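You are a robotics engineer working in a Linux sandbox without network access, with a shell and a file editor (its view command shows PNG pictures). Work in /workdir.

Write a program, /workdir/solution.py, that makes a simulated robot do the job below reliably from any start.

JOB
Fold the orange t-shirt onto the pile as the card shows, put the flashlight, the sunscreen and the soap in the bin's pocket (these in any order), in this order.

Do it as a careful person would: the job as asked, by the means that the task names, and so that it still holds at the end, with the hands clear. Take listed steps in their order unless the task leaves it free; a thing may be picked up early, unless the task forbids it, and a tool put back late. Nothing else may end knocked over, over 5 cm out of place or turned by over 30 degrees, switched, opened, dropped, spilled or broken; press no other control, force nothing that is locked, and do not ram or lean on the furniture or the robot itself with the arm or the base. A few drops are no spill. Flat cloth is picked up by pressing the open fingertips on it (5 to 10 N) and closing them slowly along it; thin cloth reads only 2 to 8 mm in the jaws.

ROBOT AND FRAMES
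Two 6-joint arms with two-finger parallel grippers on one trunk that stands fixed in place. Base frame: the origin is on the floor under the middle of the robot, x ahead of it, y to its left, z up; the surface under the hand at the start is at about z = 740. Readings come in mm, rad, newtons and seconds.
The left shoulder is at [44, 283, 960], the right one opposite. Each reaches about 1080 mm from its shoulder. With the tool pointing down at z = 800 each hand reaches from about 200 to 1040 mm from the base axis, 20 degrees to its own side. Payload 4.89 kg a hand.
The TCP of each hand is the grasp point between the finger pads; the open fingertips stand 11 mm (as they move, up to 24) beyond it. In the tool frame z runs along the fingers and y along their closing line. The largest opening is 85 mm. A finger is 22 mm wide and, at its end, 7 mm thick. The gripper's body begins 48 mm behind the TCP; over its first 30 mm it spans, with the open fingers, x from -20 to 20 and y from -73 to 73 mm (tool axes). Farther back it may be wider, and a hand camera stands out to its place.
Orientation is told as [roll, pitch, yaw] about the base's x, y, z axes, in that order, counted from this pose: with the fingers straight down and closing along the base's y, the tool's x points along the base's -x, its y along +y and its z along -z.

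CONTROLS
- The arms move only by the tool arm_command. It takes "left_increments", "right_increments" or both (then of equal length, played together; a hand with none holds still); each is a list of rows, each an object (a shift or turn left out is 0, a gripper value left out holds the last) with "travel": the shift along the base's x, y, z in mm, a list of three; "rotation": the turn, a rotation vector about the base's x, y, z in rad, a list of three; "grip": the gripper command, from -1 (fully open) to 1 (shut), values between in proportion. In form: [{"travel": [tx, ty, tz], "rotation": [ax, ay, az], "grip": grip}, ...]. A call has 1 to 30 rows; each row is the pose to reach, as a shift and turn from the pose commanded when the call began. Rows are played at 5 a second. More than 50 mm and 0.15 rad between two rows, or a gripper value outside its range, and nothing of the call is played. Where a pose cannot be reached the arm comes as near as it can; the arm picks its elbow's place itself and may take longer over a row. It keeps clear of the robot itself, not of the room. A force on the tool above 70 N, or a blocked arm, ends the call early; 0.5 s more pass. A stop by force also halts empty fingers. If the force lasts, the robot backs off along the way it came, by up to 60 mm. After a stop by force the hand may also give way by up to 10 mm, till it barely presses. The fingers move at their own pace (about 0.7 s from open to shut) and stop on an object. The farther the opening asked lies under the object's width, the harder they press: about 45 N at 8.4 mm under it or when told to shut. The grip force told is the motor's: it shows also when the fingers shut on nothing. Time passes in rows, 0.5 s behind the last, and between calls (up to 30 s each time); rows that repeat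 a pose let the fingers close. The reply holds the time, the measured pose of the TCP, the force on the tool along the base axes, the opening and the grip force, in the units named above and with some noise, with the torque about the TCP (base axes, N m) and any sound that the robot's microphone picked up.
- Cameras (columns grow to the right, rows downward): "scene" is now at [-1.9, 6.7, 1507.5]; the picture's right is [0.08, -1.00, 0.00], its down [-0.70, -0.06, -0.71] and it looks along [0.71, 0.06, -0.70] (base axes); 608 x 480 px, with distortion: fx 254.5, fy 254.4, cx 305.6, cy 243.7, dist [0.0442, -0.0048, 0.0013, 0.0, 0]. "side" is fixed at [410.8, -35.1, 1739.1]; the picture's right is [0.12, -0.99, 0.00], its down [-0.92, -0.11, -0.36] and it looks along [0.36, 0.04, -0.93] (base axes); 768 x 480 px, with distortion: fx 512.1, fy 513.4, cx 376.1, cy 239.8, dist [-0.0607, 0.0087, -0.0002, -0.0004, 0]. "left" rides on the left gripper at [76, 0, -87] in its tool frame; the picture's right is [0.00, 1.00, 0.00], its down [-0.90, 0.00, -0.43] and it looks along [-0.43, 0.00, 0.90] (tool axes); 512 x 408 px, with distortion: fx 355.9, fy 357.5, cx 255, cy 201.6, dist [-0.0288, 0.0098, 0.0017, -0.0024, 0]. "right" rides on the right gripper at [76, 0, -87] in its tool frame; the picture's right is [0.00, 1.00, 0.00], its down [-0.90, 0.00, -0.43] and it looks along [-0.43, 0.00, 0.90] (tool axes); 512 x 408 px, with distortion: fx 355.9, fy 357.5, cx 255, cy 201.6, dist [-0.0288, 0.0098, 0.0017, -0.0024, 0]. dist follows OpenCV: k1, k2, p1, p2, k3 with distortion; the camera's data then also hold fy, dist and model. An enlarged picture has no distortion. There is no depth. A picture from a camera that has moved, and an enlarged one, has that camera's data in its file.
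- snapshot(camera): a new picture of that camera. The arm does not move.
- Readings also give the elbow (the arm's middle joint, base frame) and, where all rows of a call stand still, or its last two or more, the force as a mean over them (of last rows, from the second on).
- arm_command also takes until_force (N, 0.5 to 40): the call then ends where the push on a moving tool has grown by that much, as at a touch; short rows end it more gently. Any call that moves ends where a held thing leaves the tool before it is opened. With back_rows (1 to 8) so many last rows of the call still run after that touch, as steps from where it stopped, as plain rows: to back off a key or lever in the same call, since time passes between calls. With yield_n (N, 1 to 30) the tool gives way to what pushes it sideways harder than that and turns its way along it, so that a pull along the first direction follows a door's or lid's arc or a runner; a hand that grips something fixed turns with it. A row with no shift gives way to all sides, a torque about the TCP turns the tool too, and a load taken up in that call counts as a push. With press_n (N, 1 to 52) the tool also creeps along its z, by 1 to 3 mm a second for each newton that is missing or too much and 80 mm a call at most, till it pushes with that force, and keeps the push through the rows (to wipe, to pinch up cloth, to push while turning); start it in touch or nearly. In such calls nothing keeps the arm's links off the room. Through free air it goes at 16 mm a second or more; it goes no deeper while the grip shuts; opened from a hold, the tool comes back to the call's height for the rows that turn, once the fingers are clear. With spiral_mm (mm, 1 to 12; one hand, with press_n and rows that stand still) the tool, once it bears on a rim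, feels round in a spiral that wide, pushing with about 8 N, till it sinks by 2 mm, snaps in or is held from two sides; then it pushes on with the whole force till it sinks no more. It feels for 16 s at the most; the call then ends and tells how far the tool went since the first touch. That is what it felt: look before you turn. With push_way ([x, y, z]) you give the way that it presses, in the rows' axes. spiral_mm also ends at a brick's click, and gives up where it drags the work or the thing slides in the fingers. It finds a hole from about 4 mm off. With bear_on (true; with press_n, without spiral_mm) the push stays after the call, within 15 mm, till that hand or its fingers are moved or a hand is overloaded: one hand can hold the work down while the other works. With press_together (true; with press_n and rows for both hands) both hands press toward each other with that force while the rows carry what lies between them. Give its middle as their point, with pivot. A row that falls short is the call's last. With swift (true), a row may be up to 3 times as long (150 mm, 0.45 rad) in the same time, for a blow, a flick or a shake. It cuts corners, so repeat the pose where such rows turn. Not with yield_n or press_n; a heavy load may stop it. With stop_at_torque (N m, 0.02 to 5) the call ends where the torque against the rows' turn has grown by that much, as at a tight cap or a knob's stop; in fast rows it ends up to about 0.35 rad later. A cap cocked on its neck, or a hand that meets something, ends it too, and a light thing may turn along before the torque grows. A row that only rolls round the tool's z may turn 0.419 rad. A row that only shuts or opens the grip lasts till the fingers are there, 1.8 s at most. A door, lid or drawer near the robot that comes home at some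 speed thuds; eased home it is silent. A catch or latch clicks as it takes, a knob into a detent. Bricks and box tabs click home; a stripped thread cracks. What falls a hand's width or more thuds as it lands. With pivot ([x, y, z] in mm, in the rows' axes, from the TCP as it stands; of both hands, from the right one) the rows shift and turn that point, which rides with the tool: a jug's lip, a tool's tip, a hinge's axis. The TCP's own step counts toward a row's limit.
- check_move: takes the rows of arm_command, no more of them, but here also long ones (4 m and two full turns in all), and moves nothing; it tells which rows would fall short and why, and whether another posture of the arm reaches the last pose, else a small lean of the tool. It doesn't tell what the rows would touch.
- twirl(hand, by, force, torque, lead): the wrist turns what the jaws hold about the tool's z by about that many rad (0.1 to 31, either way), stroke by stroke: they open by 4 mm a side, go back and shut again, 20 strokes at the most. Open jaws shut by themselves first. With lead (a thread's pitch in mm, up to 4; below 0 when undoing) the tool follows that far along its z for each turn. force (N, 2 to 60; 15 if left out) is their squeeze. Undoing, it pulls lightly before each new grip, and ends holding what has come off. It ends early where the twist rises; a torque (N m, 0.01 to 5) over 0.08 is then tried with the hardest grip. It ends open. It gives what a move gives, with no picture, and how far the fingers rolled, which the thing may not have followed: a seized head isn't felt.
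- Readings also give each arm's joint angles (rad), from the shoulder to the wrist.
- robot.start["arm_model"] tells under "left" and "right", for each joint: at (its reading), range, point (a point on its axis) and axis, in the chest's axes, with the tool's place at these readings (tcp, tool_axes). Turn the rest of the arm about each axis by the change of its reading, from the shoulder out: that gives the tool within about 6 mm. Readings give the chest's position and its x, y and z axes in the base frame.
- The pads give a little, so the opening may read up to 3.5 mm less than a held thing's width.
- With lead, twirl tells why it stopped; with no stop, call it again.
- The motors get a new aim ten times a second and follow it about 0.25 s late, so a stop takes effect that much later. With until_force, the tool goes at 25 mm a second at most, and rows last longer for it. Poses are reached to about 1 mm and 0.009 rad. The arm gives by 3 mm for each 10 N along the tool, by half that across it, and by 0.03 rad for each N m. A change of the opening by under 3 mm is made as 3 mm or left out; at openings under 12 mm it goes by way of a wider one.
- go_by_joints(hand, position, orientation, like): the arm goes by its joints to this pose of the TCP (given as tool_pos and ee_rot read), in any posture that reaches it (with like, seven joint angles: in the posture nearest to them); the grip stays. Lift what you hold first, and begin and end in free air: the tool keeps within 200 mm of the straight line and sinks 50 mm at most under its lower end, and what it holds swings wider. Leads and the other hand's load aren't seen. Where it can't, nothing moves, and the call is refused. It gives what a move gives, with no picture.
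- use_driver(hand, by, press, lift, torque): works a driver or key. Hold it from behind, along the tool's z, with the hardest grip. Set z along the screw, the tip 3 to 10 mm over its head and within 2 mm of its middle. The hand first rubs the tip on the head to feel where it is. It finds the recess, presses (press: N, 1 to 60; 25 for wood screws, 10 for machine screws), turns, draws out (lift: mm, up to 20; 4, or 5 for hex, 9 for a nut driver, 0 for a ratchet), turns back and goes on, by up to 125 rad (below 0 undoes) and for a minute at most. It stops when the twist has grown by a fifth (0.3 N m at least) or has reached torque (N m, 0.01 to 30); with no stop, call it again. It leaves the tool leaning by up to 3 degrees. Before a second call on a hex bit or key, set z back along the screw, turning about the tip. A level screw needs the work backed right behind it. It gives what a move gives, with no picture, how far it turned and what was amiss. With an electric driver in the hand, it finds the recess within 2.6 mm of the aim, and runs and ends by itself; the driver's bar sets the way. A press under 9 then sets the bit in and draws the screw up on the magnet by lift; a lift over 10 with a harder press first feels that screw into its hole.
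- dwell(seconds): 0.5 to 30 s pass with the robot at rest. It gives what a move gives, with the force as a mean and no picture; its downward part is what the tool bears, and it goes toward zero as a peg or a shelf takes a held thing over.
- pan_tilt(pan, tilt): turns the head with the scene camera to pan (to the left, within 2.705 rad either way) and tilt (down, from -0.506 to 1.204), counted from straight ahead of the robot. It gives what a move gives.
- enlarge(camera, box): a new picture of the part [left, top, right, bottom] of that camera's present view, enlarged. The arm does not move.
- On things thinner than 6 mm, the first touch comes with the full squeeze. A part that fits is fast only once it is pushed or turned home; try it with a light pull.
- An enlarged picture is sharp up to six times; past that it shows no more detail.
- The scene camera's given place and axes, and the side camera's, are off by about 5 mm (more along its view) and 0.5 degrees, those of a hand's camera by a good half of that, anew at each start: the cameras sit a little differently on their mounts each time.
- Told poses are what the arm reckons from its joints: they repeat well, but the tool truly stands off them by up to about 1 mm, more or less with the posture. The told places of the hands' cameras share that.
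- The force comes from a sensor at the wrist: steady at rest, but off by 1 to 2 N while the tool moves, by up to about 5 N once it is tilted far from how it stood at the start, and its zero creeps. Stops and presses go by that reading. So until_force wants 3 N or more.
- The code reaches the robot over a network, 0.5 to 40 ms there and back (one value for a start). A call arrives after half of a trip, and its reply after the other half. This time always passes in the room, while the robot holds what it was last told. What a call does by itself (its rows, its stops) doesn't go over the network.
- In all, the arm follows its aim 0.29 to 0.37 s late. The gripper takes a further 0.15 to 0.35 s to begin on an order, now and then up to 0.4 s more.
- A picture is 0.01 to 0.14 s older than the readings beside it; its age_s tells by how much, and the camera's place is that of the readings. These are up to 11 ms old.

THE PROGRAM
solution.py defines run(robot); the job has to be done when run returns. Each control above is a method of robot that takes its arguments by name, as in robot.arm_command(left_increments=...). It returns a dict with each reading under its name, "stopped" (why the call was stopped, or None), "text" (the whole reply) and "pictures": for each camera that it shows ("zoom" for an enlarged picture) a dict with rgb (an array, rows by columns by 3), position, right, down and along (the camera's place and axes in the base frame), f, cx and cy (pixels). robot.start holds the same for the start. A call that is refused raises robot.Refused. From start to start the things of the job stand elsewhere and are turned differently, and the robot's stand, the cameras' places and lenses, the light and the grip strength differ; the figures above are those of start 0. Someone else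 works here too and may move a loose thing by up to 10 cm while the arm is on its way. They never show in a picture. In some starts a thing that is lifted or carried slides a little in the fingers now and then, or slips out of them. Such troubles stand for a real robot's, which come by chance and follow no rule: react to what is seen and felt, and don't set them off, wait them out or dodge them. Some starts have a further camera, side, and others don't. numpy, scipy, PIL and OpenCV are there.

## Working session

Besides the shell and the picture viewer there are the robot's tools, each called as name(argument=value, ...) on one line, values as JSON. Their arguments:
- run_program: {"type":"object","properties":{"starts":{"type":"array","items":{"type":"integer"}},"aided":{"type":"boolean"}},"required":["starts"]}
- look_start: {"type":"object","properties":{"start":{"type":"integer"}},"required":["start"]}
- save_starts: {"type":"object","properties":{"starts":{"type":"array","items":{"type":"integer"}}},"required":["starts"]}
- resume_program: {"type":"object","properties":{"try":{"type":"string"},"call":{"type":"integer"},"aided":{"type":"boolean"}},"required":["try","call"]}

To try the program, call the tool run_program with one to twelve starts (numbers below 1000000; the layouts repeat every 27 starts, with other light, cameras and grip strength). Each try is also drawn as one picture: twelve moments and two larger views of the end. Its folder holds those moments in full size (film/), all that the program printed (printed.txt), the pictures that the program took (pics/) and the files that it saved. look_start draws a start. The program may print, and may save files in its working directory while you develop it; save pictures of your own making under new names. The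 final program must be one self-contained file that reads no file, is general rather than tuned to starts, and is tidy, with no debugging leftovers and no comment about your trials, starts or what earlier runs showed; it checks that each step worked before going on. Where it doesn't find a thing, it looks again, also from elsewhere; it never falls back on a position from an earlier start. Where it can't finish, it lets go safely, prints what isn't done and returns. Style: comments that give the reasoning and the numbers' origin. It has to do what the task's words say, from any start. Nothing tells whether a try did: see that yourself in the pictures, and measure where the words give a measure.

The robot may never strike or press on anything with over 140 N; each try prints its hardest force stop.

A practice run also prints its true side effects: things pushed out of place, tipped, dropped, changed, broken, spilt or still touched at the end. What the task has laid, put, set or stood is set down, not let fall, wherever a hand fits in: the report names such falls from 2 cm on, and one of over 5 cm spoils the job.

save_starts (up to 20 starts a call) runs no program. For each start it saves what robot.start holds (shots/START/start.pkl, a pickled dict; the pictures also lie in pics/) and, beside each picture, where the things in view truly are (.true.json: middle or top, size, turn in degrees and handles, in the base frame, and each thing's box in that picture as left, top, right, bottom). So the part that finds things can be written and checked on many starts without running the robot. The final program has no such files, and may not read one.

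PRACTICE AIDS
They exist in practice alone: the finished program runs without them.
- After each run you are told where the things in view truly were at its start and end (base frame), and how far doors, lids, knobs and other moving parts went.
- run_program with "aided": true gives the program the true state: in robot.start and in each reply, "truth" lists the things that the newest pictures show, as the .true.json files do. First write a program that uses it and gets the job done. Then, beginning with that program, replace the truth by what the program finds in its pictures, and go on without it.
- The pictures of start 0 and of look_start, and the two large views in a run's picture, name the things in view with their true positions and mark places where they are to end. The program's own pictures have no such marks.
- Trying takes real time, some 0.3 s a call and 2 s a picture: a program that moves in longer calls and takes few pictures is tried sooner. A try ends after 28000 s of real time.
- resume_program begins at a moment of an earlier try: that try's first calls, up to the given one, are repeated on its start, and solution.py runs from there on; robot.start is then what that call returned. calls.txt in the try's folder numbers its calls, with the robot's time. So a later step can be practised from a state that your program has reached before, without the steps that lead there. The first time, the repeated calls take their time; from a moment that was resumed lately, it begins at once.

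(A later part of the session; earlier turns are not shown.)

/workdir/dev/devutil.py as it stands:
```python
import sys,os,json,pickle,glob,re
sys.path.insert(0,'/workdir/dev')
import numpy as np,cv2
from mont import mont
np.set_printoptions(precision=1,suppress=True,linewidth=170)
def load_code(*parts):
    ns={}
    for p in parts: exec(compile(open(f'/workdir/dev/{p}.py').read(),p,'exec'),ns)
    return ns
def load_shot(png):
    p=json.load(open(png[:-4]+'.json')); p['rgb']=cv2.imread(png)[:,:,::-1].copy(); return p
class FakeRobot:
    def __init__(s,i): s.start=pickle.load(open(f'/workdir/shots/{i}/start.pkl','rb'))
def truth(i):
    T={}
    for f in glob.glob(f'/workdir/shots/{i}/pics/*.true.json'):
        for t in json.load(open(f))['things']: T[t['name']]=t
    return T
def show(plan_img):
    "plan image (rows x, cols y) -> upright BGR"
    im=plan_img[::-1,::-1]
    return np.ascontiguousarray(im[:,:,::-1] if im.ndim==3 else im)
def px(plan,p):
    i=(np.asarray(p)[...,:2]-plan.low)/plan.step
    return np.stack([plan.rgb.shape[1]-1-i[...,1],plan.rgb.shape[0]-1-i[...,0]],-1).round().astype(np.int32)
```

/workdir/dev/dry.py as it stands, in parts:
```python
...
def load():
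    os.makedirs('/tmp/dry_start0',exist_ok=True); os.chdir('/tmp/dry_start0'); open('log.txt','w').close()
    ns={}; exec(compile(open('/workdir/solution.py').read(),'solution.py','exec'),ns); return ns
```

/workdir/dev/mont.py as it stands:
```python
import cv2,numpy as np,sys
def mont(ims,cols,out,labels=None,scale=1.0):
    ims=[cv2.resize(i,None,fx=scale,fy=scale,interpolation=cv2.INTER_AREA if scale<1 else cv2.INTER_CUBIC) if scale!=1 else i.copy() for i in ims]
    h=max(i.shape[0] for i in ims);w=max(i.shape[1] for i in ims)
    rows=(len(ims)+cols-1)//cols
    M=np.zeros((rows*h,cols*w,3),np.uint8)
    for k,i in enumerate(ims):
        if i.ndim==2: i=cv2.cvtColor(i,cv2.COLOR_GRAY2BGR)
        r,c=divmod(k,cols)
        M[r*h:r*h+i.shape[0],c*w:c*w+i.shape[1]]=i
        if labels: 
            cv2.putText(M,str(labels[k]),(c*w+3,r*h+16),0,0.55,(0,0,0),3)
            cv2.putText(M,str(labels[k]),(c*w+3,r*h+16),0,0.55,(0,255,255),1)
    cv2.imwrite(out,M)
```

```bash
cd /workdir; cat dev/p4_shirt.py
```

```text
# ----------------------------------------------------------------------------------------------
# The shirt
# ----------------------------------------------------------------------------------------------

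HALF_FOLDED = 91.0                # the side folds lie this far from the shirt's middle
HOLD = 124.0                      # between two hands on the edge of the folded shirt
LANE = 130.0                      # y of the shirt's middle where both hands work on it, next to the bin
P = dict(pitch=0.3, dip=0.35, splay=0.75, sweep=25.0, over=45.0, over2=56.0, short=24.0, back=20.0, light=0.3, shift=20.0, lane=122.0)


class Folding(Work):
    def hang(self, place, span, line=np.pi / 2, lean=0.0, inward=0.0):
        """Poses of two hands that hold corners of the shirt span apart along the heading line, the
        right one at this place or as near it as both arms reach. The cloth leaves each hand
        towards the other, turned by inward towards the far side."""
        arms = self.arms
        yaws = {"right": self.yaw_for("right", line - inward), "left": self.yaw_for("left", line - np.pi + inward)}
        for back in range(0, 300, 10):
            right = vec(*place) - (back * np.sign(place[0]), 0, 0)
            places = {"right": right, "left": right + (*(span * heading(line)), 0)}
            poses = arms.poses(places, yaws, {h: lean * unit((places[h] - arms.foot[h])[:2]) for h in HANDS})
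            if poses:
                return poses
        raise Trouble("the arms cannot hold the shirt there")

    def lifted(self):
        return {h: self.rise(h, self.arms.aim[h].at[2] + 90) for h in HANDS}

    def first_tip(self, cloth):
        """Where to take the shirt first. A point of the collar is best: the point farthest from it
        is then a corner of the hem. On a heap, the tip that sticks out most is the best guess."""
        frame, inside = cloth.body(np.arange(8) * np.pi / 4)
        if np.mean(np.abs(inside) < 15) > 0.6:
            # The left collar point of a shirt that lies face down brings the print towards the robot.
            score = -np.linalg.norm(cloth.outline - frame.place((LENGTH, -49 if cloth.print_shows else 49)), axis=1)
        else:
            score = (np.linalg.norm(cloth.outline - cloth.points.mean(0), axis=1)
                     - 0.3 * np.maximum(cloth.outline[:, 0] - 330, 0) - np.maximum(70 - self.bin.clearance(cloth.outline), 0))
        return cloth.tip(score - 3 * np.maximum(25 - cloth.outline[:, 0], 0))

    def take_hem(self):
        """Gets a corner of the hem into each hand."""
        arms = self.arms
        self.pinch_tip("left", *self.first_tip(Cloth(self.look(FREE), 10)), above=30)

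        # Hung from that tip, the shirt is 490 mm long. Its lowest point lands where the right hand
        # reaches well, and the rest is laid out from there in a line.
        land, way = vec(40, 40), unit(vec(0.45, 0.9))
        now, yaw = arms.aim["left"], self.yaw_for("left", angle(-way))
        path = [arms.nearest("left", (*(land + s * way), z), yaw, 0.9)
                for s, z in ((0, 490), (0, 490), (40, 450), (170, 330), (310, 200), (440, 60))]
        up = arms.nearest("left", (*(0.7 * now.at[:2] + 0.3 * land), 300), now.yaw)
        self.carry([{"left": pose} for pose in (up, *path)], BRISK)
        cloth = Cloth(self.look((130, 120), 430, "right", 0.6))
        self.pinch_tip("right", *cloth.tip(np.linalg.norm(cloth.outline - path[-1].at[:2], axis=1)))

        # Now it hangs from its diagonal, with the hem's other corner lowest. Laid down away from
        # the robot, that corner comes to lie on top and nearest.
        span, line = dist(arms.aim["left"].at, arms.aim["right"].at) + 10, 1.35
        path = [self.hang((x, 40, z), span, line, lean) for x, z, lean in
                ((50, 290, 0.2), (50, 290, 0.2), (90, 220, 0.3), (170, 140, 0.5), (250, 70, 0.7))]
        self.carry([self.lifted(), *[self.hang((100, 20, 340), span)] * 3], BRISK)
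        self.carry(path, 300)
        self.carry([{"left": arms.aim["left"].moved(dx=30, dz=-45)}], 225)
        self.let_go(["left"])
        cloth = Cloth(self.look((230, 320), 640))
        self.pinch_tip("left", *cloth.tip(cloth.outline @ heading(line + np.pi / 2 + 0.4)))

    def lay_out(self):
        """Lays the shirt, which both hands hold by the hem, flat on the table with the hem nearest."""
        arms = self.arms
        span = 255.0          # the hem, less the corners in the fingers and a little slack
        self.carry([self.lifted(), *[self.hang((100, 70, 470), span - 10, lean=0.3, inward=0.8)] * 4], BRISK)
        # The collar lands far off; the hands then sink and draw back, so that the cloth is pulled
        # smooth as it settles. The hem ends up hanging over the table's edge.
        far = self.hang((320, 50, 430), span, 1.3, inward=0.8)
        x = far["right"].at[0]
        self.carry([far] * 5, 225)
        self.carry([self.hang((max(x - back, -110), y, z), span, line, inward=0.8) for back, y, z, line in
                    ((5, 52, 385, 1.3), (40, 60, 345, 1.33), (130, 85, 255, 1.42), (230, 100, 160, 1.5),
                     (320, 105, 80, 1.57), (390, 105, 15, 1.57))], 225)
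        self.let_go(HANDS)
        # Towed by the collar, all of it comes on the table, whose edge combs the hem out.
        points = Cloth(self.look(FREE)).points
        collar = points[points[:, 0] > points[:, 0].max() - 45].mean(0)
        start = vec(points[:, 0].max() - 35, collar[1])
        if start[0] < 30:
            raise Trouble("the shirt has slid off the table")
        self.slide([Box(start), Box((LENGTH - 35 + 34, 245))], slack=0.0)

    def spread(self):
        """Spreads the shirt face down. Returns how it then looks, and its frame."""
        self.take_hem()
        for _ in range(3):
            self.lay_out()
            cloth = Cloth(self.look(FREE))
            frame, inside = cloth.body([-0.3, 0.0, 0.3])
            if cloth.print_shows:
                raise Trouble("the shirt lies face up")
            # A corner that is turned in does no harm, as the sides are to be folded anyway.
            kept = np.abs(SEAMS[:, 1]) < HALF_FOLDED
            if np.mean(np.abs(inside) < 15) > 0.7 and np.mean(np.abs(inside[kept]) < 22) > 0.85:
                return cloth, frame
            if np.mean(np.abs(inside) < 30) < 0.6:
                break
            for hand in HANDS:
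                self.pinch_tip(hand, *cloth.tip(cloth.outline @ heading(frame.yaw + SIDE[hand] * 0.75 * np.pi)))
        raise Trouble("the shirt does not lie flat")

    def plan_turn(self, moves, frame, skew):
        """moves: hand -> the places from and to which it is to turn the side of the cloth. The first
        of them pinches with a yaw that is off by skew, and comes square on the way. Returns the poses
        of the pinch and of the way from there, or None if the hands cannot do that."""
        arms = self.arms
        skews = dict(zip(moves, (skew, 0.0)))
        poses = {h: self.pinch_pose(h, start, frame.yaw + skews[h], 30.0, 0.3) for h, (start, _) in moves.items()}
        if None in poses.values():
            return None
        plan = [arms.poses({h: pose.at for h, pose in poses.items()}, {h: pose.yaw for h, pose in poses.items()},
                           {h: pose.lean for h, pose in poses.items()}, True)]
        for step in zip(*[arc(dist(*move), 11.0) for move in moves.values()]):
            if plan[-1]:
                places = {h: vec(*(poses[h].at[:2] + s * (end - start)), z) for (h, (start, end)), (s, z) in zip(moves.items(), step)}
                plan.append(arms.poses(places, {h: poses[h].yaw - step[0][0] * skews[h] for h in moves},
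                                       {h: pose.lean for h, pose in plan[-1].items()}))
        return plan if plan[-1] and max(np.linalg.norm(pose.lean) for pose in plan[-1].values()) < 0.9 else None

    def turn_in(self, moves, frame):
        """Turns the side of the cloth over at one or two points, each given as the places from and
        to. Returns False, without moving, if the hands cannot do that. At the hem's left corner the
        right hand reaches farther if it pinches along the corner's diagonal."""
        ways = ([(("right", "left"), 0.0), (("left", "right"), 0.0), (("right", "left"), 0.55)] if len(moves) == 2
                else [(("left",), 0.0), (("right",), 0.0)])
        for hands, skew in ways:
            plan = self.plan_turn(dict(zip(hands, moves)), frame, skew)
            if plan:
                inward = unit(moves[0][1] - moves[0][0])
                self.pinch(plan[0], 30.0, inward)
                self.carry(plan[1:], 150)
                self.let_go(hands, 6 * inward)
                return True
        return False

    def fold_side(self, cloth, frame, side):
        """Turns in what lies beyond the fold's line on this side. Returns whether there was any."""
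        def move(along, shift=0.0):
            out = cloth.edge(frame, vec(0, side), along) - 14
            return frame.place((along, side * out)), frame.place((along + shift, side * min(2 * HALF_FOLDED - out, out - 25)))

        stations = np.arange(16, 410, 8.0)
        out = np.array([cloth.edge(frame, vec(0, side), along) for along in stations]) - HALF_FOLDED
        sleeve = np.argmax(out - 0.8 * np.maximum(np.abs(stations - 305) - 10, 0))
        try:
            if out[0] > 30 and out[sleeve] > 30:
                if not self.turn_in([move(stations[0]), move(stations[sleeve])], frame):
                    # With one hand, the hem's corner goes first and folds on a slant, 20 mm up the
                    # shirt, so that it does not drag the sleeve; the sleeve then straightens the fold.
                    self.turn_in([move(stations[0], P['shift'])], frame)
                    self.turn_in([move(stations[sleeve], 8)], frame)
            elif out.max() > 14:
                self.turn_in([move(stations[np.argmax(ndimage.uniform_filter1d(np.maximum(out, 0), 3))])], frame)
        except Trouble as trouble:
            print("folding a side:", trouble)
            self.let_go(list(self.bulk))
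        return out.max() > 14

    def fold_sides(self, cloth, frame):
        """Folds the sides and sleeves in. Returns the strip that is left."""
        self.fold_side(cloth, frame, -1)
        # That makes room to slide the shirt towards the bin, where both hands reach its left side.
        lane = Box((22, P['lane']))
        self.slide([frame, lane], ((60, -55), (330, -20)))
        cloth = Cloth(self.look(lane.place((LENGTH / 2, 60))), 5)
        frame, inside = cloth.body([0.0], right=HALF_FOLDED)
        if np.mean(np.abs(inside) < 20) < 0.75:
            raise Trouble("the shirt has lost its shape")
        for _ in range(5):
            if not any(self.fold_side(cloth, frame, side) for side in (1, -1)):
                return Box.around(cloth.outline, frame.yaw)
            cloth = Cloth(self.look(frame.place((LENGTH / 2, 0))), 5)
        raise Trouble("the sides will not stay in")

    def overhang(self, box, over, turn, spot, height):
        """Slides the cloth, turning it by this much, till its near end juts out over the table's
        edge. Returns how it then looks, and its rectangle as if that end did not droop."""
        length = box.size[0]
        for _ in range(3):
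            goal = Box((length / 2 - over, LANE + 15 * bool(turn)), box.yaw + turn - wrap(box.yaw + turn, np.pi))
            # While it turns, its corners need 150 mm all round.
            way = [Box((max(box.middle[0], 160), 165), goal.yaw)] if turn else []
            self.slide([box, *way, goal], [spot], height=height)
            cloth = Cloth(self.look(goal.middle, 340 + 0.55 * length), 8)
            box, turn = Box.around(cloth.outline), 0.0
            box = Box(box.place(((box.size[0] - length) / 2, 0)), box.yaw, (length, box.size[1]))
            if abs(length / 2 - box.middle[0] - over) < 10 and abs(box.yaw) < 0.1:
                return cloth, box
        raise Trouble("the shirt will not slide to the table's edge")

    def pair(self, place, z, way, pitch, dip=0.0, give=100):
        """Poses of both hands at the corners of an end of the folded shirt, which leaves them along
        the heading way and falls by pitch. The fingers lie in the cloth's plane and point inward,
        which keeps the wrists apart and off the trunk. A place out of reach is drawn in by up to give."""
        along = vec(*(np.cos(pitch) * heading(way)), -np.sin(pitch))
        left = vec(*perp(heading(way)), 0)
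        ideal = {}
        for hand in HANDS:
            out = SIDE[hand] * np.cos(dip) * left + np.sin(dip) * np.cross(along, left)
            fingers, closing = np.cos(P["splay"]) * along - np.sin(P["splay"]) * out, np.cross(out, along)
            ideal[hand] = Pose.of(vec(0, 0, 0), np.column_stack([np.cross(closing, fingers), closing, fingers]),
                                  way + SIDE[hand] * np.pi / 2)
        for back in range(0, give + 1, 6):
            poses = self.arms.poses({h: vec(place[0] - back, place[1], z) + SIDE[h] * HOLD / 2 * left for h in HANDS},
                                    {h: ideal[h].yaw for h in HANDS}, {h: ideal[h].lean for h in HANDS})
            if poses:
                return poses
        raise Trouble("the arms cannot hold the shirt at %s" % place.round())

    def bite(self, end, way):
        """Takes the overhanging end with both hands, one finger under it and one over it: unlike a
        pinch, that gets all layers. way is the heading of the cloth. Returns how deep they hold."""
        # The corners of the lower fingers reach 8 mm beyond their tips, and keep 5 mm off the table.
        depth = -13 - end[0] - HOLD / 2 * abs(np.sin(way))

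        def lower_tips(along, z, opening, pitch=P["pitch"]):
            place = end + along * heading(way)
            poses = self.pair(place + 0.22 * opening * heading(way), z + 0.4 * opening, way, pitch, P["dip"])
            for hand, pose in poses.items():
                tip = pose.axes @ (0, opening / 2 * SIDE[hand], tip_length(opening) - TIP)
                pose.at = vec(*(place + SIDE[hand] * HOLD / 2 * perp(heading(way))), z) - tip
            return poses

        # The lower fingers come down beyond the end, go under it and lift it level. The hands sink
        # as they shut, so that those fingers stay where they are.
        above = lower_tips(-18, 80, 85.0, 0.9)
        self.travel({h: [(self.rise(h), 85.0), above[h]] for h in HANDS})
        steps = [(lower_tips(along, z, opening), opening, speed) for along, z, opening, speed in
                 ((-22, -50, 85.0, 200), (depth - 4, -50, 85.0, 200), (depth - 2, -28, 72.0, 80), (depth - 1, -14, 56.0, 40),
                  (depth, -4, 40.0, 25), (depth, 2, 24.0, 25))]
        if self.arms.move({h: [(poses[h], opening, speed) for poses, opening, speed in steps] for h in HANDS}):
            raise Trouble("the hands met something at the table's edge")
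        self.arms.move({h: [(self.arms.aim[h], 0.0)] for h in HANDS})
        self.bulk = {h: way - self.arms.aim[h].yaw for h in HANDS}
        self.check_hold()
        return depth

    def lay_end(self, place, z, way):
        """Lets go of a bitten end. It stands up between the fingers, and the near ones tip it over."""
        arms = self.arms
        path = [self.pair(place + P["sweep"] * heading(way), z + dz, way, 1.8) for dz in (10, 50)]
        arms.move({h: [(arms.aim[h], 26.0), (path[0][h], 26.0, 120), path[1][h]] for h in HANDS})
        self.bulk = {}

    def fold_in_half(self, strip):
        """Folds the hem up to the shoulders. Returns the packet."""
        cloth, strip = self.overhang(strip, P["over"], 0.0, (-70, 0), 0.0)
        way, ahead, length = strip.yaw, heading(strip.yaw), strip.size[0]
        sides = [cloth.edge(strip, vec(0, side), P["over"] + 15 - length / 2) for side in (1, -1)]
        hem = strip.place((-length / 2, (sides[0] - sides[1]) / 2))
        depth = self.bite(hem, way)
        hem += depth * ahead
        # The hem is to end 12 mm short of the collar's points; it slides on as it is let go.
        short = P["short"] + depth
        reach = length - short - depth

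        # The right hand may not reach the shoulders; the strip is then drawn back as far as is needed.
        def within_reach(pull):
            place = hem + (reach + P["sweep"] + 10 - pull) * ahead + (0, 20 - HOLD / 2)
            return self.arms.leaning("right", (*place, 24), -np.pi / 2, 0.85)

        start = hem - next((pull for pull in range(0, 150, 10) if within_reach(pull)), 150) * ahead
        rising = [self.pair(start + s * reach * ahead, max(z, 50), way, 1.1) for s, z in arc(reach, 20.0)[1:4]]
        self.carry([self.pair(hem - 10 * ahead, 35, way, 0.8), self.pair(start + 15 * ahead, 50, way, 1.1), *rising], 200)

        # Any slack at one hand has turned the strip on the way. With the hem upright, both hand
        # cameras see where the collar has come to lie.
        frame = Box(start + reach / 2 * ahead, way)
        top = frame.place(np.mean([self.collar_end(self.arms.picture(h), frame) for h in HANDS], 0))
        way = angle(top - start)
        goal = top - short * heading(way)
        self.carry([self.pair(frame.middle + (2 * s - 1) * (goal - frame.middle), z, way, 0.6 + 1.3 * s)
                    for s, z in arc(reach, 24.0)[4:]], 200)
        self.lay_end(goal, 24.0, way)
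        packet = Box.around(Cloth(self.look(goal - 60 * ahead, 450), 10).outline, way)
        if np.any(np.abs(packet.size - PILE) > 30):
            raise Trouble("the folded shirt measures %s" % packet.size.round())
        return packet

    @staticmethod
    def collar_end(view, frame):
        """The middle of the strip's far end, in a frame on the line along which it is being folded.
        The upright half hides what lies within 90 mm of that line."""
        plan = Plan(view, frame.middle - 330, frame.middle + 330, 5.0)
        local = frame.local(plan.xy)
        mask = largest(opened(plan.sample(Tints(view.rgb).orange.astype(np.float32)) > 0.5) & (local[..., 0] > 90))
        if mask.sum() < 1000:
            raise Trouble("the collar is not in view")
        along, across = local[mask].T
        end = along.max()
        return end, np.percentile(across[(along < end - 35) & (along > end - 75)], (1, 99)).mean()

    def lay_on_pile(self, packet):
        """Lays the packet on the pile, turned over. It is carried by its open end: hung from its
        fold, the sides would unroll."""
        self.pile = pile = Box.around(find_pile(self.look(self.pile.middle, 450), (0, -450), (600, 150)), self.bin.yaw)
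        packet = self.overhang(packet, P["over2"], np.pi, (0, 0), 10.0)[1]
        length, way = packet.size[0], packet.yaw
        hanging = length - self.bite(packet.place((-length / 2, 0)), way)
        # Up round its fold, over to the pile's near edge, and down round the fold again.
        fold = packet.place((length / 2, 0))
        path = [self.pair(fold - hanging * np.cos(a) * heading(way), hanging * np.sin(a) + lift, way, a + 0.1)
                for a, lift in ((0.6, 10), (1.0, 15), (1.4, 85))]
        near, ahead = pile.place((-length / 2 - P["back"], 0)), heading(pile.yaw)
        self.carry(path + [self.pair(near + 12 * ahead, PILE_TOP + hanging + 45, pile.yaw, np.pi / 2)] * 3, 200)
        self.carry([self.pair(near + hanging * along * ahead, PILE_TOP + 24 + (hanging - 24) * up, pile.yaw, 1.5 + 0.4 * along)
                    for along, up in ((0.06, 1.02), (0.3, 0.85), (0.62, 0.62), (0.87, 0.3), (1, 0))], 150)
        self.lay_end(near + hanging * ahead, PILE_TOP + 24, pile.yaw)

    def square_up(self):
        """Slides the folded shirt till it lies square on the pile."""
        for _ in range(3):
            cloth = Cloth(self.look(self.pile.middle, 450), PILE_TOP + 12)
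            packet = Box.around(cloth.outline, self.pile.yaw)
            if dist(packet.middle, self.pile.middle) < 6 and abs(packet.yaw - self.pile.yaw) < 0.04:
                break
            # The cloth gives by 4 mm before it slides.
            goal = Box(self.pile.middle + 4 * unit(self.pile.middle - packet.middle), self.pile.yaw, PILE)
            self.slide([packet, goal], height=PILE_TOP + 10, deeper=P["light"])

    def fold_shirt(self):
        self.lay_on_pile(self.fold_in_half(self.fold_sides(*self.spread())))
        self.square_up()


def arc(length, end_height):
    """The path on which an edge is turned over onto a place length away: the part of the way, and
    the height. It is flatter than a half circle, so that the cloth under it is never pulled."""
    return [((1 - np.cos(a)) / 2, end_height * (1 - np.cos(a)) / 2 + 0.4 * length * np.sin(a))
            for a in np.linspace(0, np.pi, 9)[1:]]
```

```bash
cd /workdir; cat dev/hooks.py dev/e9.py dev/x.sh dev/mock.py dev/tr.sh
```

```text
import time as _time, os as _os, re as _re, json as _json
np.set_printoptions(precision=1,suppress=True,linewidth=200)
_T0=_time.time(); _N=[0]; _TRUTH={}; _ARMS=[]
def log(*a):
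    with open("log.txt","a") as f: print(*a,file=f)
def variant():
    m=_re.search(r'start(\d+)',_os.getcwd()); return int(m.group(1)) if m else 0
_call=Arms.call
def _logged(self,name,**args):
    rep=_call(self,name,**args); _N[0]+=1; _ARMS[:]=[self]
    tr=rep.get('truth') or []
    for t in tr: _TRUTH[t['name']]=t
    import sys
    f=sys._getframe(1); who=[]
    while f and f.f_code.co_name not in('run','<module>'):
        if f.f_code.co_name not in('play','move','go','call'): who.append(f.f_code.co_name)
        f=f.f_back
    s=f"[{_N[0]}] {name[:4]} {'<'.join(who[:3])} real={_time.time()-_T0:.0f} t={self.reply['t']:.1f}"
    for h in HANDS:
        if h+'_increments' in args:
            m=self.measured(h); s+=f" {h[0].upper()}{m.at.round()} y{m.yaw:.1f} l{np.linalg.norm(m.lean):.2f} F{self.force(h)} w{self.opening(h)}"
    if rep['stopped']: s+=' STOP '+('touch' if 'as much as was asked' in rep['stopped'] else rep['stopped'][:150])
    if 'fall' in rep['text'] or 'short' in rep['text'] or 'sound' in rep['text']: s+=' TEXT '+' | '.join(l.replace('hand out of reach, approached as far as the arm can','') for l in rep['text'].split('\n') if 'fall' in l or 'short' in l or 'sound' in l)[:200]
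    log(s)
    if rep.get('pictures'):
        meta={'n':_N[0],'t':self.reply['t'],'who':who,'cam':list(rep['pictures'])[0],'origin':self.origin.tolist(),'yaw':float(self.yaw),'wall':float(self.wall),'truth':tr,
              'hands':{h:self.measured(h).at.tolist() for h in HANDS},'open':{h:self.opening(h) for h in HANDS}}
        with open('meta.jsonl','a') as f: f.write(_json.dumps(meta)+'\n')
        if any(t['name']=='orange t-shirt' for t in tr): log('   TRUTH',keys().round().tolist(),_TRUTH['orange t-shirt']['lies_open'],_TRUTH['orange t-shirt']['top_z']-740)
    return rep
Arms.call=_logged
def keys():
    t=_TRUTH['orange t-shirt']; return np.array([_ARMS[0].from_base(p) for p in t['own_corners']+[t['neck']]])


def head(w,at):
    A=w.arms; rel=A.to_base(at)-(0,0,1510)
    A.call('pan_tilt',pan=angle(rel),tilt=float(np.arctan2(-rel[2],np.hypot(*rel[:2]))))
def zoom(w):
    return w.arms.picture('scene',(304-130,240-120,304+130,240+120))
def run(robot):
    import traceback
    try: main(robot)
    except Exception: log(traceback.format_exc()[-700:])
def resumed(robot,run,bulk={}):
    "a Work set up as in an earlier try"
    import pickle
    s=int(_re.search(r'start(\d+)',run).group(1))
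    st=pickle.load(open(f'/workdir/shots/{s%27}/start.pkl','rb'))
    for k in ('arm_model','chest position'):
        if k not in robot.start: robot.start[k]=st[k]
    if 'left_tool_pos' not in robot.start: robot.start.update(robot.dwell(seconds=0.5))
    m=_json.loads(open(f'/workdir/runs/{run}/meta.jsonl').readlines()[-1])
    b=_re.search(r'bin \[ *(\S+) +(\S+) *\] (\S+)',open(f'/workdir/runs/{run}/log.txt').read())
    w=Folding(robot); w.arms.set_frame(m['origin'],m['yaw']); w.arms.wall=m['wall']
    w.bin=Box([float(b.group(1)),float(b.group(2))],float(b.group(3)),BIN); w.bulk=dict(bulk); w.pile=Box(w.bin.place((53,0)),w.bin.yaw,PILE)
    log('frame',w.arms.origin,'bin',w.bin.middle,w.bin.yaw,'resumed',run,[w.arms.aim[h].yaw for h in HANDS])
    return w

def _wrap(cls,name,after):
    f=getattr(cls,name)
    def g(*a,**k):
        r=f(*a,**k); after(r,*a,**k); return r
    setattr(cls,name,staticmethod(g) if isinstance(cls.__dict__.get(name),staticmethod) else g)
_wrap(Cloth,'body',lambda r,c,*y,**k:log('  body',r[0].middle,round(r[0].yaw,2),'fit15 %.2f fit30 %.2f kept %.2f'%(np.mean(abs(r[1])<15),np.mean(abs(r[1])<30),np.mean(abs(r[1][abs(SEAMS[:,1])<91])<15)),'print',c.print_shows,'area',c.area))
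_wrap(Cloth,'tip',lambda r,c,s:log('  tip',r[0],r[1],'to keys',np.linalg.norm(keys()[:,:2]-r[0],axis=1).round() if _TRUTH else ''))
_wrap(Box,'around',lambda r,*a:log('  box',r.middle,round(r.yaw,3),r.size))
_wrap(Folding,'collar_end',lambda r,v,f:log('  collar',np.array(r),f.place(r)))
_wrap(Work,'survey',lambda r,w:log('frame',w.arms.origin,w.arms.yaw,'wall',w.arms.wall,'bin',w.bin.middle,w.bin.yaw))
VAR={0:dict(),1:dict(sweep=15.0),2:dict(sweep=35.0),3:dict(light=0.0),
     4:dict(),5:dict(over=40.0,light=0.8),7:dict(sweep=15.0,shift=10.0),8:dict(over2=62.0),
     9:dict(over=50.0,light=0.0),13:dict(shift=10.0),14:dict(shift=4.0),17:dict(over2=62.0)}
def _peek(r,w,*a,**k):
    A=w.arms; at=np.mean([A.aim[h].at for h in HANDS],0); head(w,at+(40,0,-20)); zoom(w); log('  depth',r)
_wrap(Folding,'bite',_peek)
_le=Folding.lay_end
def _lay_end(w,*a):
    A=w.arms; at=np.mean([A.aim[h].at for h in HANDS],0); head(w,at+(-90,0,0)); zoom(w); _le(w,*a)
Folding.lay_end=_lay_end
def stereo(w):
    for yaw in (-0.9,0.5):
        w.look(w.pile.middle,300,'left',yaw)
def main(robot):
    P.update(VAR.get(variant(),{})); log(P)
    w=Folding(robot); w.survey()
    for k in range(2):
        try:
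            strip=w.fold_sides(*w.spread()); break
        except Trouble as e:
            log('TROUBLE',e); w.put_down()
    else: return
    try:
        w.lay_on_pile(w.fold_in_half(strip)); w.square_up(); stereo(w)
    except Trouble as e:
        log('TROUBLE',e); zoom(w); w.put_down(); w.look(FREE)
#!/bin/bash
# experiment = parts + logging hooks + the script on stdin
cd /workdir; cat dev/p1_base.py dev/p2_vision.py dev/p3_work.py dev/p[4-9]_*.py dev/hooks.py - 2>/dev/null > solution.py; python3 -m py_compile solution.py
"whole program on a kinematic robot with scripted shapes"
import sys,traceback,time
from dry import *
import layouts
def mock(s,verbose=False):
    ns=load(); g=type('G',(),ns); Box=ns['Box']; vec=ns['vec']; heading=ns['heading']
    A0,b,T=layouts.arms_for(s)
    r=Robot(s,None); w=ns['Folding'](r) if 'Job' not in ns else ns['Job'](r); A=w.arms
    A.set_frame(A0.origin,A0.yaw); A.wall=A0.wall; w.bin=Box(b.middle,b.yaw,ns['BIN']); w.pile=Box(w.bin.place((53,0)),b.yaw,ns['PILE'])
    half=[(0,153),(257,152),(243,195),(333,245),(396,128),(441,49),(428,0)]; shirt=np.array(half+[(v,-u) for v,u in half[-2::-1]],float)
    strip=np.array([(0,91),(413,91),(441,49),(428,0),(441,-49),(413,-91),(0,-91)],float)
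    st={'n':{}}
    def shape():
        f=sys._getframe(2); who=f.f_code.co_name; k=st['n'][who]=st['n'].get(who,-1)+1
        if who=='take_hem':
            c=A.from_base(T['orange t-shirt']['centre'])[:2]
            return [c+np.array([(-90,-70),(100,-80),(20,120),(-100,30)]),np.array([(95,60),(200,150),(240,430),(100,250)]),np.array([(250,40),(360,520),(200,400),(60,230)])][k%3]
        if who=='lay_out': return Box((-90,210),0,(0,0)).place(shirt)
        if who=='spread': return Box((25,235),0.08,(0,0)).place(shirt)
        if who=='fold_sides': return Box((25,135),0.02).place(np.maximum(shirt,(-1,-91)) if k==0 else strip)
        if who=='overhang': return Box(st['slide']-(220,0)).place(strip) if k==0 else Box(st['slide'],0,(225,188)).corners
        if who=='fold_in_half': return Box(st['top']-(115,0),0,(225,188)).corners
        if who=='square_up': return Box(w.pile.middle+(10,8)*np.array(k==0),w.pile.yaw+0.08*(k==0),(230,188)).corners
    def init(c,view,z=3.):
        c.plan=ns['Plan'](view,(-160,-460),(600,720),z); m=np.zeros(c.plan.seen.shape,np.uint8)
        cv2.fillPoly(m,[((shape()-c.plan.low)/2)[:,::-1].round().astype(np.int32)],1); c.mask=m>0; c.area=m.sum()*4; c.print_shows=False; c.whole=True
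        c.points=c.plan.xy[c.mask]; c.outline=c.plan.outline(c.mask)
    ns['Cloth'].__init__=init
    sl=ns['Work'].slide
    def slide(self,fr,*k,**kk): st['slide']=fr[-1].middle; return sl(self,fr,*k,**kk)
    ns['Work'].slide=slide
    def ce(v,f): st['top']=f.place((232,-10)); return (232,-10)
    ns['Folding'].collar_end=staticmethod(ce); ns['find_pile']=lambda *a:w.pile.corners
    play=ns['Arms'].play; bad=[]
    def checked(self,rows,**o):
        who=[f.name for f in traceback.extract_stack()[:-1] if f.name not in('move','go','carry','mock','<module>')][-4:]
        for i in range(len(next(iter(rows.values())))):
            p={h:rows[h][i][0] if h in rows else self.aim[h] for h in ns['HANDS']}
            rm=self.room('left',p['left'],p['right'])
            if rm<-5 and verbose: print(i,round(rm),[(p[h].at.round(),round(p[h].yaw,1),p[h].lean) for h in p])
            if rm<-5: bad.append('ROOM '+'/'.join(who[-3:])+str(round(rm,-1)))
            for h in rows:
                self.STRETCH=815
                if not self.reaches(h,p[h].at,p[h].yaw,p[h].lean): bad.append('/'.join(who[-3:])+':'+h[0])
                self.STRETCH=803
        return play(self,rows,**o)
    ns['Arms'].play=checked
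    t=time.time()
    try: w.fold_shirt(); res='ok'
    except Exception as e: res=' '.join(f.name for f in traceback.extract_tb(e.__traceback__)[1:])+': '+repr(e)
    L=open('log.txt').read()
    print(s,res,'t=%.0f'%r.st['t'],'cpu %.1f'%(time.time()-t),'turns',L.count('carry<turn_in'),'touch',L.count('touch<slide'),' '.join(sorted(set(bad))).replace('fold_shirt/','').replace('travel/travel','tr'))
    if verbose: print(L)
if __name__=='__main__':
    for s in (map(int,sys.argv[1].split(',')) if len(sys.argv)>1 else range(27)): mock(s,len(sys.argv)>2)
#!/bin/bash
# troubles of a run
cd /workdir; for d in $(ls -d runs/$1_start* | sort -t t -k3 -n); do echo "== ${d##*start} $(grep -hE "TROUBLE|Error|TEXT|STOP [^t]" $d/log.txt | sed 's/real=[^ ]* //; s/ [LR]\[.*w[0-9.]* / /' | cut -c1-170 | tr '\n' ';') $(head -c 400 $d/printed.txt | tr '\n' ';')"; done
```

```bash
cd /workdir; cat dev/ev2.py dev/ev.py dev/runs.py; ls runs | tail -15; python3 dev/ev2.py 018 "[0,2,3,4,5,8,9,13]"
```

```text
"stages of the second half"
import sys
from ev import *
def ev2(run,starts,idx=0):
    ims=[];lab=[]
    for s in starts:
        S=shots(f'/workdir/runs/{run}_start{s}'); pile=pile_of(S); row=[]
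        def pick(f,i=-1):
            X=[x for x in S if f(x[0]['who'])]; return X[i] if X else None
        for x,z in ((pick(lambda w:w[2]=='fold_sides'),5),(pick(lambda w:w[1:3]==['look','fold_in_half']),10)):
            if x is None: row.append(np.zeros((250,125 if z==5 else 208,3),np.uint8)); continue
            c=Box.around(Cloth(x[1],z).outline).middle; h=vec(250,125) if z==5 else vec(150,125)
            row.append(cv2.resize(planpic(x[1],x[2] if z>5 else None,c-h,c+h,2.0 if z==5 else 1.2,z),(125 if z==5 else 208,250)))
        x=pick(lambda w:'square_up' in w,idx); pic=np.zeros((250,208,3),np.uint8)
        if x:
            m,v,k=x; pile=pile_of(S[:[q[0]['n'] for q in S].index(m['n'])+1])
            u,w=np.meshgrid(np.linspace(150,-150,250),np.linspace(125,-125,208),indexing='ij')
            p=v.project(np.dstack([pile.place(np.stack([u,w],-1)),np.full(u.shape,60.)])).astype(np.float32)
            pic=cv2.remap(v.rgb[:,:,::-1],p[...,0],p[...,1],cv2.INTER_LINEAR); cv2.rectangle(pic,(104-79,125-95),(104+79,125+95),(255,255,255),1)
            o=[t for t in m['truth'] if 'orange' in t['name']][0]; b=Box.around(Cloth(v,58).outline,pile.yaw)
            print(s,'corners',sorted(pile.local([v.fa.from_base(p) for p in o['corners']]).round().astype(int).tolist()),'neck',pile.local(k[4]),'top',o['top_z']-786,'seen',pile.local(b.middle),round(np.degrees(b.yaw-pile.yaw),1),b.size)
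        ims.append(np.hstack(row+[pic])); lab.append(str(s))
    mont(ims,3,'/workdir/view/a.png',lab,1.0)
if __name__=='__main__': ev2(sys.argv[1],*[eval(a) for a in sys.argv[2:]])
"final state in the top green shirt's frame, from the truth, with a stereo height map"
import sys
from runs import *
np.set_printoptions(precision=0,suppress=True,linewidth=200)
def pile_of(S):
    for m,v,k in S[::-1]:
        g=sorted([t for t in m['truth'] if 'green' in t['name']],key=lambda t:t['centre'][2])
        if g and g[-1]['centre'][2]>765: 
            t=g[-1]; return Box(v.fa.from_base(t['centre'])[:2],wrap(np.radians(t['yaw']+90)-m['yaw'],np.pi),PILE)
def heights(views,box,zs=np.arange(36,110,1.5),step=2.0):
    u,w=np.meshgrid(np.arange(140,-140,-step),np.arange(125,-125,-step),indexing='ij'); xy=box.place(np.stack([u,w],-1))
    G=[]
    for v in views:
        g=np.log(v.rgb[...,:2].mean(-1).astype(np.float32)+4); G.append(cv2.GaussianBlur(g,(0,0),0.8)-cv2.GaussianBlur(g,(0,0),6))
    O=[Tints(v.rgb) for v in views]; O=[(~(t.green|t.bin_blue)).astype(np.float32) for t in O]
    sc=[];oo=[]
    bl=lambda a:cv2.GaussianBlur(a,(0,0),3.0)
    for z in zs:
        P=[v.project(np.dstack([xy,np.full(u.shape,z)])).astype(np.float32) for v in views]
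        I=[cv2.remap(g,p[...,0],p[...,1],cv2.INTER_LINEAR) for g,p in zip(G,P)]
        oo.append(np.min([cv2.remap(o,p[...,0],p[...,1],cv2.INTER_LINEAR) for o,p in zip(O,P)],0))
        s=0;n=0
        for a,b in itertools.combinations(I,2):
            s=s+bl(a*b)/np.sqrt(bl(a*a)*bl(b*b)+1e-9); n+=1
        sc.append(cv2.GaussianBlur(s/n,(0,0),1.5))
    sc=np.array(sc); k=sc.argmax(0); h=zs[k]; ok=(np.take_along_axis(np.array(oo),k[None],0)[0]>0.5)&(sc.max(0)>0.45)
    return h,ok,u,w
def ev(run,starts):
    ims=[];lab=[]
    for s in starts:
        S=shots(f'/workdir/runs/{run}_start{s}'); pile=pile_of(S)
        X=[x for x in S if 'stereo' in x[0]['who']]
        if not X: continue
        m,v,k=X[-1]; o=[t for t in m['truth'] if 'orange' in t['name']][0]
        print(s,'corners',pile.local([v.fa.from_base(p) for p in o['corners']]).round().tolist(),'neck',pile.local(k[4]),'top',o['top_z']-786)
        h,ok,u,w=heights([x[1] for x in X],pile)
        inside=ok&(abs(u)<100)&(abs(w)<82)
        print('   heights 10/50/90/99',np.percentile(h[inside]-46,(10,50,90,99)),round(inside.sum()/((abs(u)<100)&(abs(w)<82)).sum(),2))
        im=cv2.applyColorMap(np.clip((h-46)*5,0,255).astype(np.uint8),cv2.COLORMAP_JET)*ok[...,None]
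        v=[x for x in S if 'square_up' in x[0]['who']][-1][1]
        p=v.project(np.dstack([pile.place(np.stack([u,w],-1)),np.full(u.shape,62.)])).astype(np.float32)
        pic=cv2.remap(v.rgb[:,:,::-1],p[...,0],p[...,1],cv2.INTER_LINEAR)
        for a in (im,pic):
            a=cv2.resize(a.astype(np.uint8),None,fx=2,fy=2); cv2.rectangle(a,(125-94,140-114),(125+94,140+114),(255,255,255),1); ims.append(a); lab.append(str(s))
    mont(ims,6,'/workdir/view/a.png',lab,1.0)
if __name__=='__main__': ev(sys.argv[1],*[eval(a) for a in sys.argv[2:]])
from devutil import *
ns=load_code('p1_base','p2_vision'); globals().update(ns)
class FA:
    def __init__(s,m): s.origin=np.array(m['origin']); s.turn=turn3(m['yaw'])
    def from_base(s,p): return s.turn.T@(np.asarray(p,float)-s.origin)
def shots(run):
    "list of (meta, View, keys) for the pictures of a run"
    metas=[json.loads(l) for l in open(run+'/meta.jsonl')]
    files=[f for f in sorted(glob.glob(run+'/pics/*.png')) if not os.path.basename(f).startswith('000')]
    out=[]
    for m,f in zip(metas,files):
        fa=FA(m); v=View(load_shot(f),fa); v.file=f; v.fa=fa
        t=[t for t in m['truth'] if t['name']=='orange t-shirt']
        k=np.array([fa.from_base(p) for p in t[0]['own_corners']+[t[0]['neck']]]) if t else None
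        out.append((m,v,k))
    return out
def planpic(v,k,low=(-60,-60),high=(560,640),step=1.5,z=3):
    p=Plan(v,low,high,z,step); im=show(p.rgb).copy()
    if k is not None:
        for n,q in zip('ABDCN',k):
            c=tuple(int(x) for x in px(p,q)); cv2.circle(im,c,3,(255,255,255),-1); cv2.putText(im,f'{n}{q[2]:.0f}',(c[0]+4,c[1]),0,0.45,(255,0,0),1)
    return im
017_start7
017_start8
017_start9
018_start0
018_start1
018_start13
018_start14
018_start17
018_start2
018_start3
018_start4
018_start5
018_start7
018_start8
018_start9
0 corners [[-103, -84], [-100, 88], [113, -84], [121, 86]] neck [76. -7.] top 35.0 seen [4. 1.] -3.0 [225. 190.]
2 corners [[-83, 89], [-81, -81], [127, -70], [133, 85]] neck [99. -2.] top 36.0 seen [22.  3.] 0.3 [212. 171.]
3 corners [[-75, 87], [-61, -81], [127, -84], [133, 72]] neck [112. -10.] top 42.0 seen [30. -3.] 1.4 [207. 190.]
4 corners [[-93, -85], [-87, 82], [110, 92], [113, -78]] neck [ 87. -26.] top 42.0 seen [12. -2.] 0.4 [209. 180.]
5 corners [[-81, -81], [-71, 90], [125, -74], [128, 71]] neck [ 63. -16.] top 48.0 seen [24. -8.] -1.9 [220. 190.]
8 corners [[-96, 81], [-79, -83], [119, 80], [125, -86]] neck [ 92. -15.] top 46.0 seen [12. -8.] 3.2 [208. 182.]
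9 corners [[-102, 85], [-101, -89], [98, 93], [108, -77]] neck [94. -5.] top 38.0 seen [-0. -0.] 1.3 [218. 183.]
13 corners [[-99, 89], [-84, -83], [108, 95], [125, -65]] neck [95. -3.] top 38.0 seen [5. 3.] 2.9 [212. 182.]
```

View /workdir/start0/pics/000_scene.png

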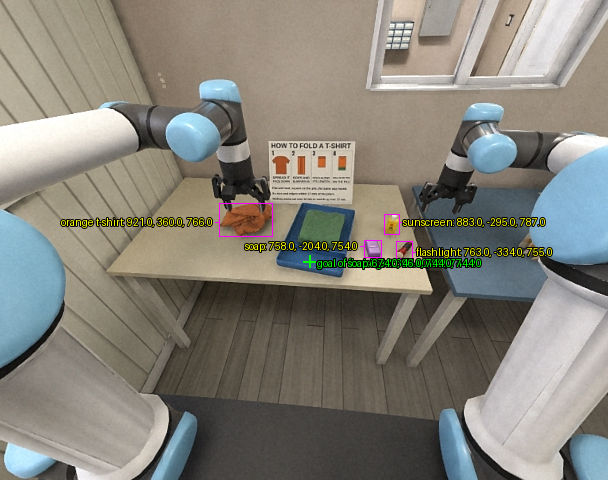

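View /workdir/view/a.png

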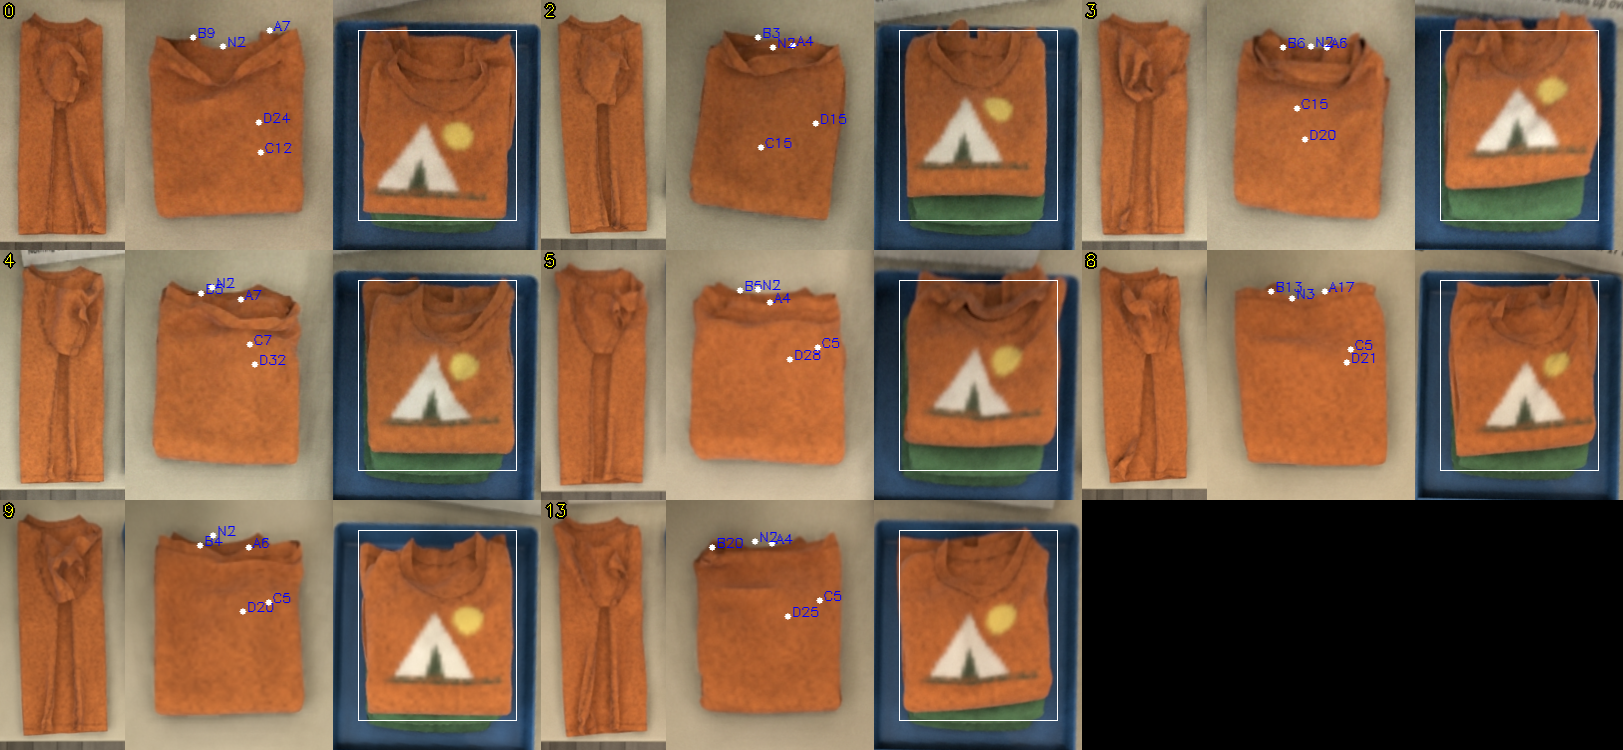

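```bash
cd /workdir; cat dev/devutil.py dev/layouts.py dev/dry.py; ls shots/0 shots/0/pics; python3 -c "
import json,glob
t=json.load(open(glob.glob('/workdir/shots/0/pics/*scene.true.json')[0]))
print(json.dumps(t)[:3500])"
```

```text
import sys,os,json,pickle,glob,re
sys.path.insert(0,'/workdir/dev')
import numpy as np,cv2
from mont import mont
np.set_printoptions(precision=1,suppress=True,linewidth=170)
def load_code(*parts):
    ns={}
    for p in parts: exec(compile(open(f'/workdir/dev/{p}.py').read(),p,'exec'),ns)
    return ns
def load_shot(png):
    p=json.load(open(png[:-4]+'.json')); p['rgb']=cv2.imread(png)[:,:,::-1].copy(); return p
class FakeRobot:
    def __init__(s,i): s.start=pickle.load(open(f'/workdir/shots/{i}/start.pkl','rb'))
def truth(i):
    T={}
    for f in glob.glob(f'/workdir/shots/{i}/pics/*.true.json'):
        for t in json.load(open(f))['things']: T[t['name']]=t
    return T
def show(plan_img):
    "plan image (rows x, cols y) -> upright BGR"
    im=plan_img[::-1,::-1]
    return np.ascontiguousarray(im[:,:,::-1] if im.ndim==3 else im)
def px(plan,p):
    i=(np.asarray(p)[...,:2]-plan.low)/plan.step
    return np.stack([plan.rgb.shape[1]-1-i[...,1],plan.rgb.shape[0]-1-i[...,0]],-1).round().astype(np.int32)
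from runs import *
def layout(s):
    T=truth(s); p=T["bin's pocket"]; ty=np.radians(-45) if s%27==10 else 0.
    by=wrap(np.radians(p['yaw'])-ty,np.pi)+ty
    mid=vec(*p['top'][:2])+148*heading(by)
    box=Box(mid,by,BIN)
    return T,box,ty
def arms_for(s):
    T,box,ty=layout(s)
    r=FakeRobot(s); A=Arms(r)
    view=View(r.start['pictures']['scene'],A)
    pile=Box.around(find_pile(view,(-200,-1200),(1300,1200))).middle
    yaw,gap,_=find_edge(view,pile,angle(pile)+np.radians(np.arange(-40,40,1.0)),np.arange(220,450,3.0),(-250,450))
    _,right,_=find_edge(view,pile,[yaw+np.pi/2],np.arange(250,600,3.0),(-250,250))
    gap-=22
    o=pile-gap*heading(ty); n=perp(heading(ty)); o2=o+n*np.max((box.corners-o)@n)
    A.set_frame((*o2,740),ty); A.wall=TABLE_WIDTH-right-(o2-o)@n
    return A,Box((box.middle-o2)@turn2(ty),box.yaw-ty,BIN),T
if __name__=='__main__':
  for s in range(27):
    A,b,T=arms_for(s)
    print(s,'feet',A.foot['left'][:2].round(),A.foot['right'][:2].round(),'wall',round(A.wall),'bin',b.middle.round(),round(np.degrees(b.yaw)),'heap',A.from_base(T['orange t-shirt']['centre'])[:2].round())
"kinematic dry run of solution.py with a fake robot: catches plain coding errors"
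import sys,os,pickle,json,glob,numpy as np,cv2
from scipy.spatial.transform import Rotation as R
class Refused(Exception): pass
class Robot:
    Refused=Refused
    def __init__(s,i,pics):
        s.start=pickle.load(open(f'/workdir/shots/{i}/start.pkl','rb')); s.st={k:v for k,v in s.start.items() if k!='pictures'}; s.st.update(text='',stopped=None); s.pics=pics; s.n=0
    def rep(s,**k): return {**s.st,'pictures':{},**k}
    def arm_command(s,until_force=None,swift=False,**k):
        for h in ('left','right'):
            rows=k.get(h+'_increments')
            if not rows: continue
            assert len(rows)<=30
            last=np.zeros(3); lr=R.identity()
            for r in rows:
                t=np.array(r['travel']); q=R.from_rotvec(r['rotation']); m=3 if swift else 1
                assert np.linalg.norm(t-last)<=50*m and (q*lr.inv()).magnitude()<=0.15*m,('row too long',t-last,(q*lr.inv()).magnitude())
                last,lr=t,q
                if 'grip' in r: s.st[h+'_grip_width']=max(4.,42.5*(1-r['grip']))
            s.st[h+'_tool_pos']=(np.array(s.st[h+'_tool_pos'])+last*(0.5 if until_force else 1)).tolist()
            s.st[h+'_ee_rot']=(lr*R.from_euler('xyz',s.st[h+'_ee_rot'])).as_euler('xyz').tolist()
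        s.st['t']+=0.5+0.2*len(rows or k.get('left_increments'))
        return s.rep(stopped='as much as was asked' if until_force else None)
    def pan_tilt(s,**k): return s.rep()
    def dwell(s,**k): return s.rep()
    def snapshot(s,camera): return s.rep(pictures={camera:s.start['pictures'][camera]})
    def enlarge(s,camera,box): return s.rep(pictures={'zoom':s.start['pictures'][camera]})
def load():
    os.makedirs('/tmp/dry_start0',exist_ok=True); os.chdir('/tmp/dry_start0'); open('log.txt','w').close()
    ns={}; exec(compile(open('/workdir/solution.py').read(),'solution.py','exec'),ns); return ns
shots/0:
pics
start.pkl

shots/0/pics:
000_left.json
000_left.png
000_left.true.json
000_right.json
000_right.png
000_right.true.json
000_scene.json
000_scene.png
000_scene.true.json
000_side.json
000_side.png
000_side.true.json
{"time_s": 0.0, "things": [{"name": "orange t-shirt", "centre": [921.0, 360.0, 766.0], "corners": [[861.0, 279.0, 763.0], [1030.0, 281.0, 747.0], [943.0, 473.0, 748.0], [806.0, 383.0, 745.0]], "top_z": 813.0, "own_corners": [[939.0, 356.0, 741.0], [899.0, 409.0, 741.0], [873.0, 443.0, 745.0], [995.0, 295.0, 741.0]], "lies_open": 0.24, "neck": [908.0, 475.0, 741.0], "box": [219, 203, 272, 236]}, {"name": "flashlight", "centre": [763.0, -334.0, 755.0], "size": [33.0, 33.0, 90.0], "yaw": -36.0, "tilt": 93, "foot_top_z": [736.0, 774.0], "box": [396, 241, 412, 258]}, {"name": "bin's pocket", "top": [674.0, 46.0, 744.0], "size": [94.0, 252.0], "yaw": 170.0}, {"name": "sunscreen", "centre": [883.0, -295.0, 787.0], "size": [44.0, 26.0, 94.0], "yaw": -111.0, "tilt": 0, "foot_top_z": [740.0, 834.0], "box": [384, 214, 399, 234]}, {"name": "soap", "centre": [758.0, -204.0, 754.0], "size": [52.0, 84.0, 28.0], "yaw": -84.0, "tilt": 0, "foot_top_z": [740.0,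 768.0], "box": [364, 240, 381, 257]}]}
```

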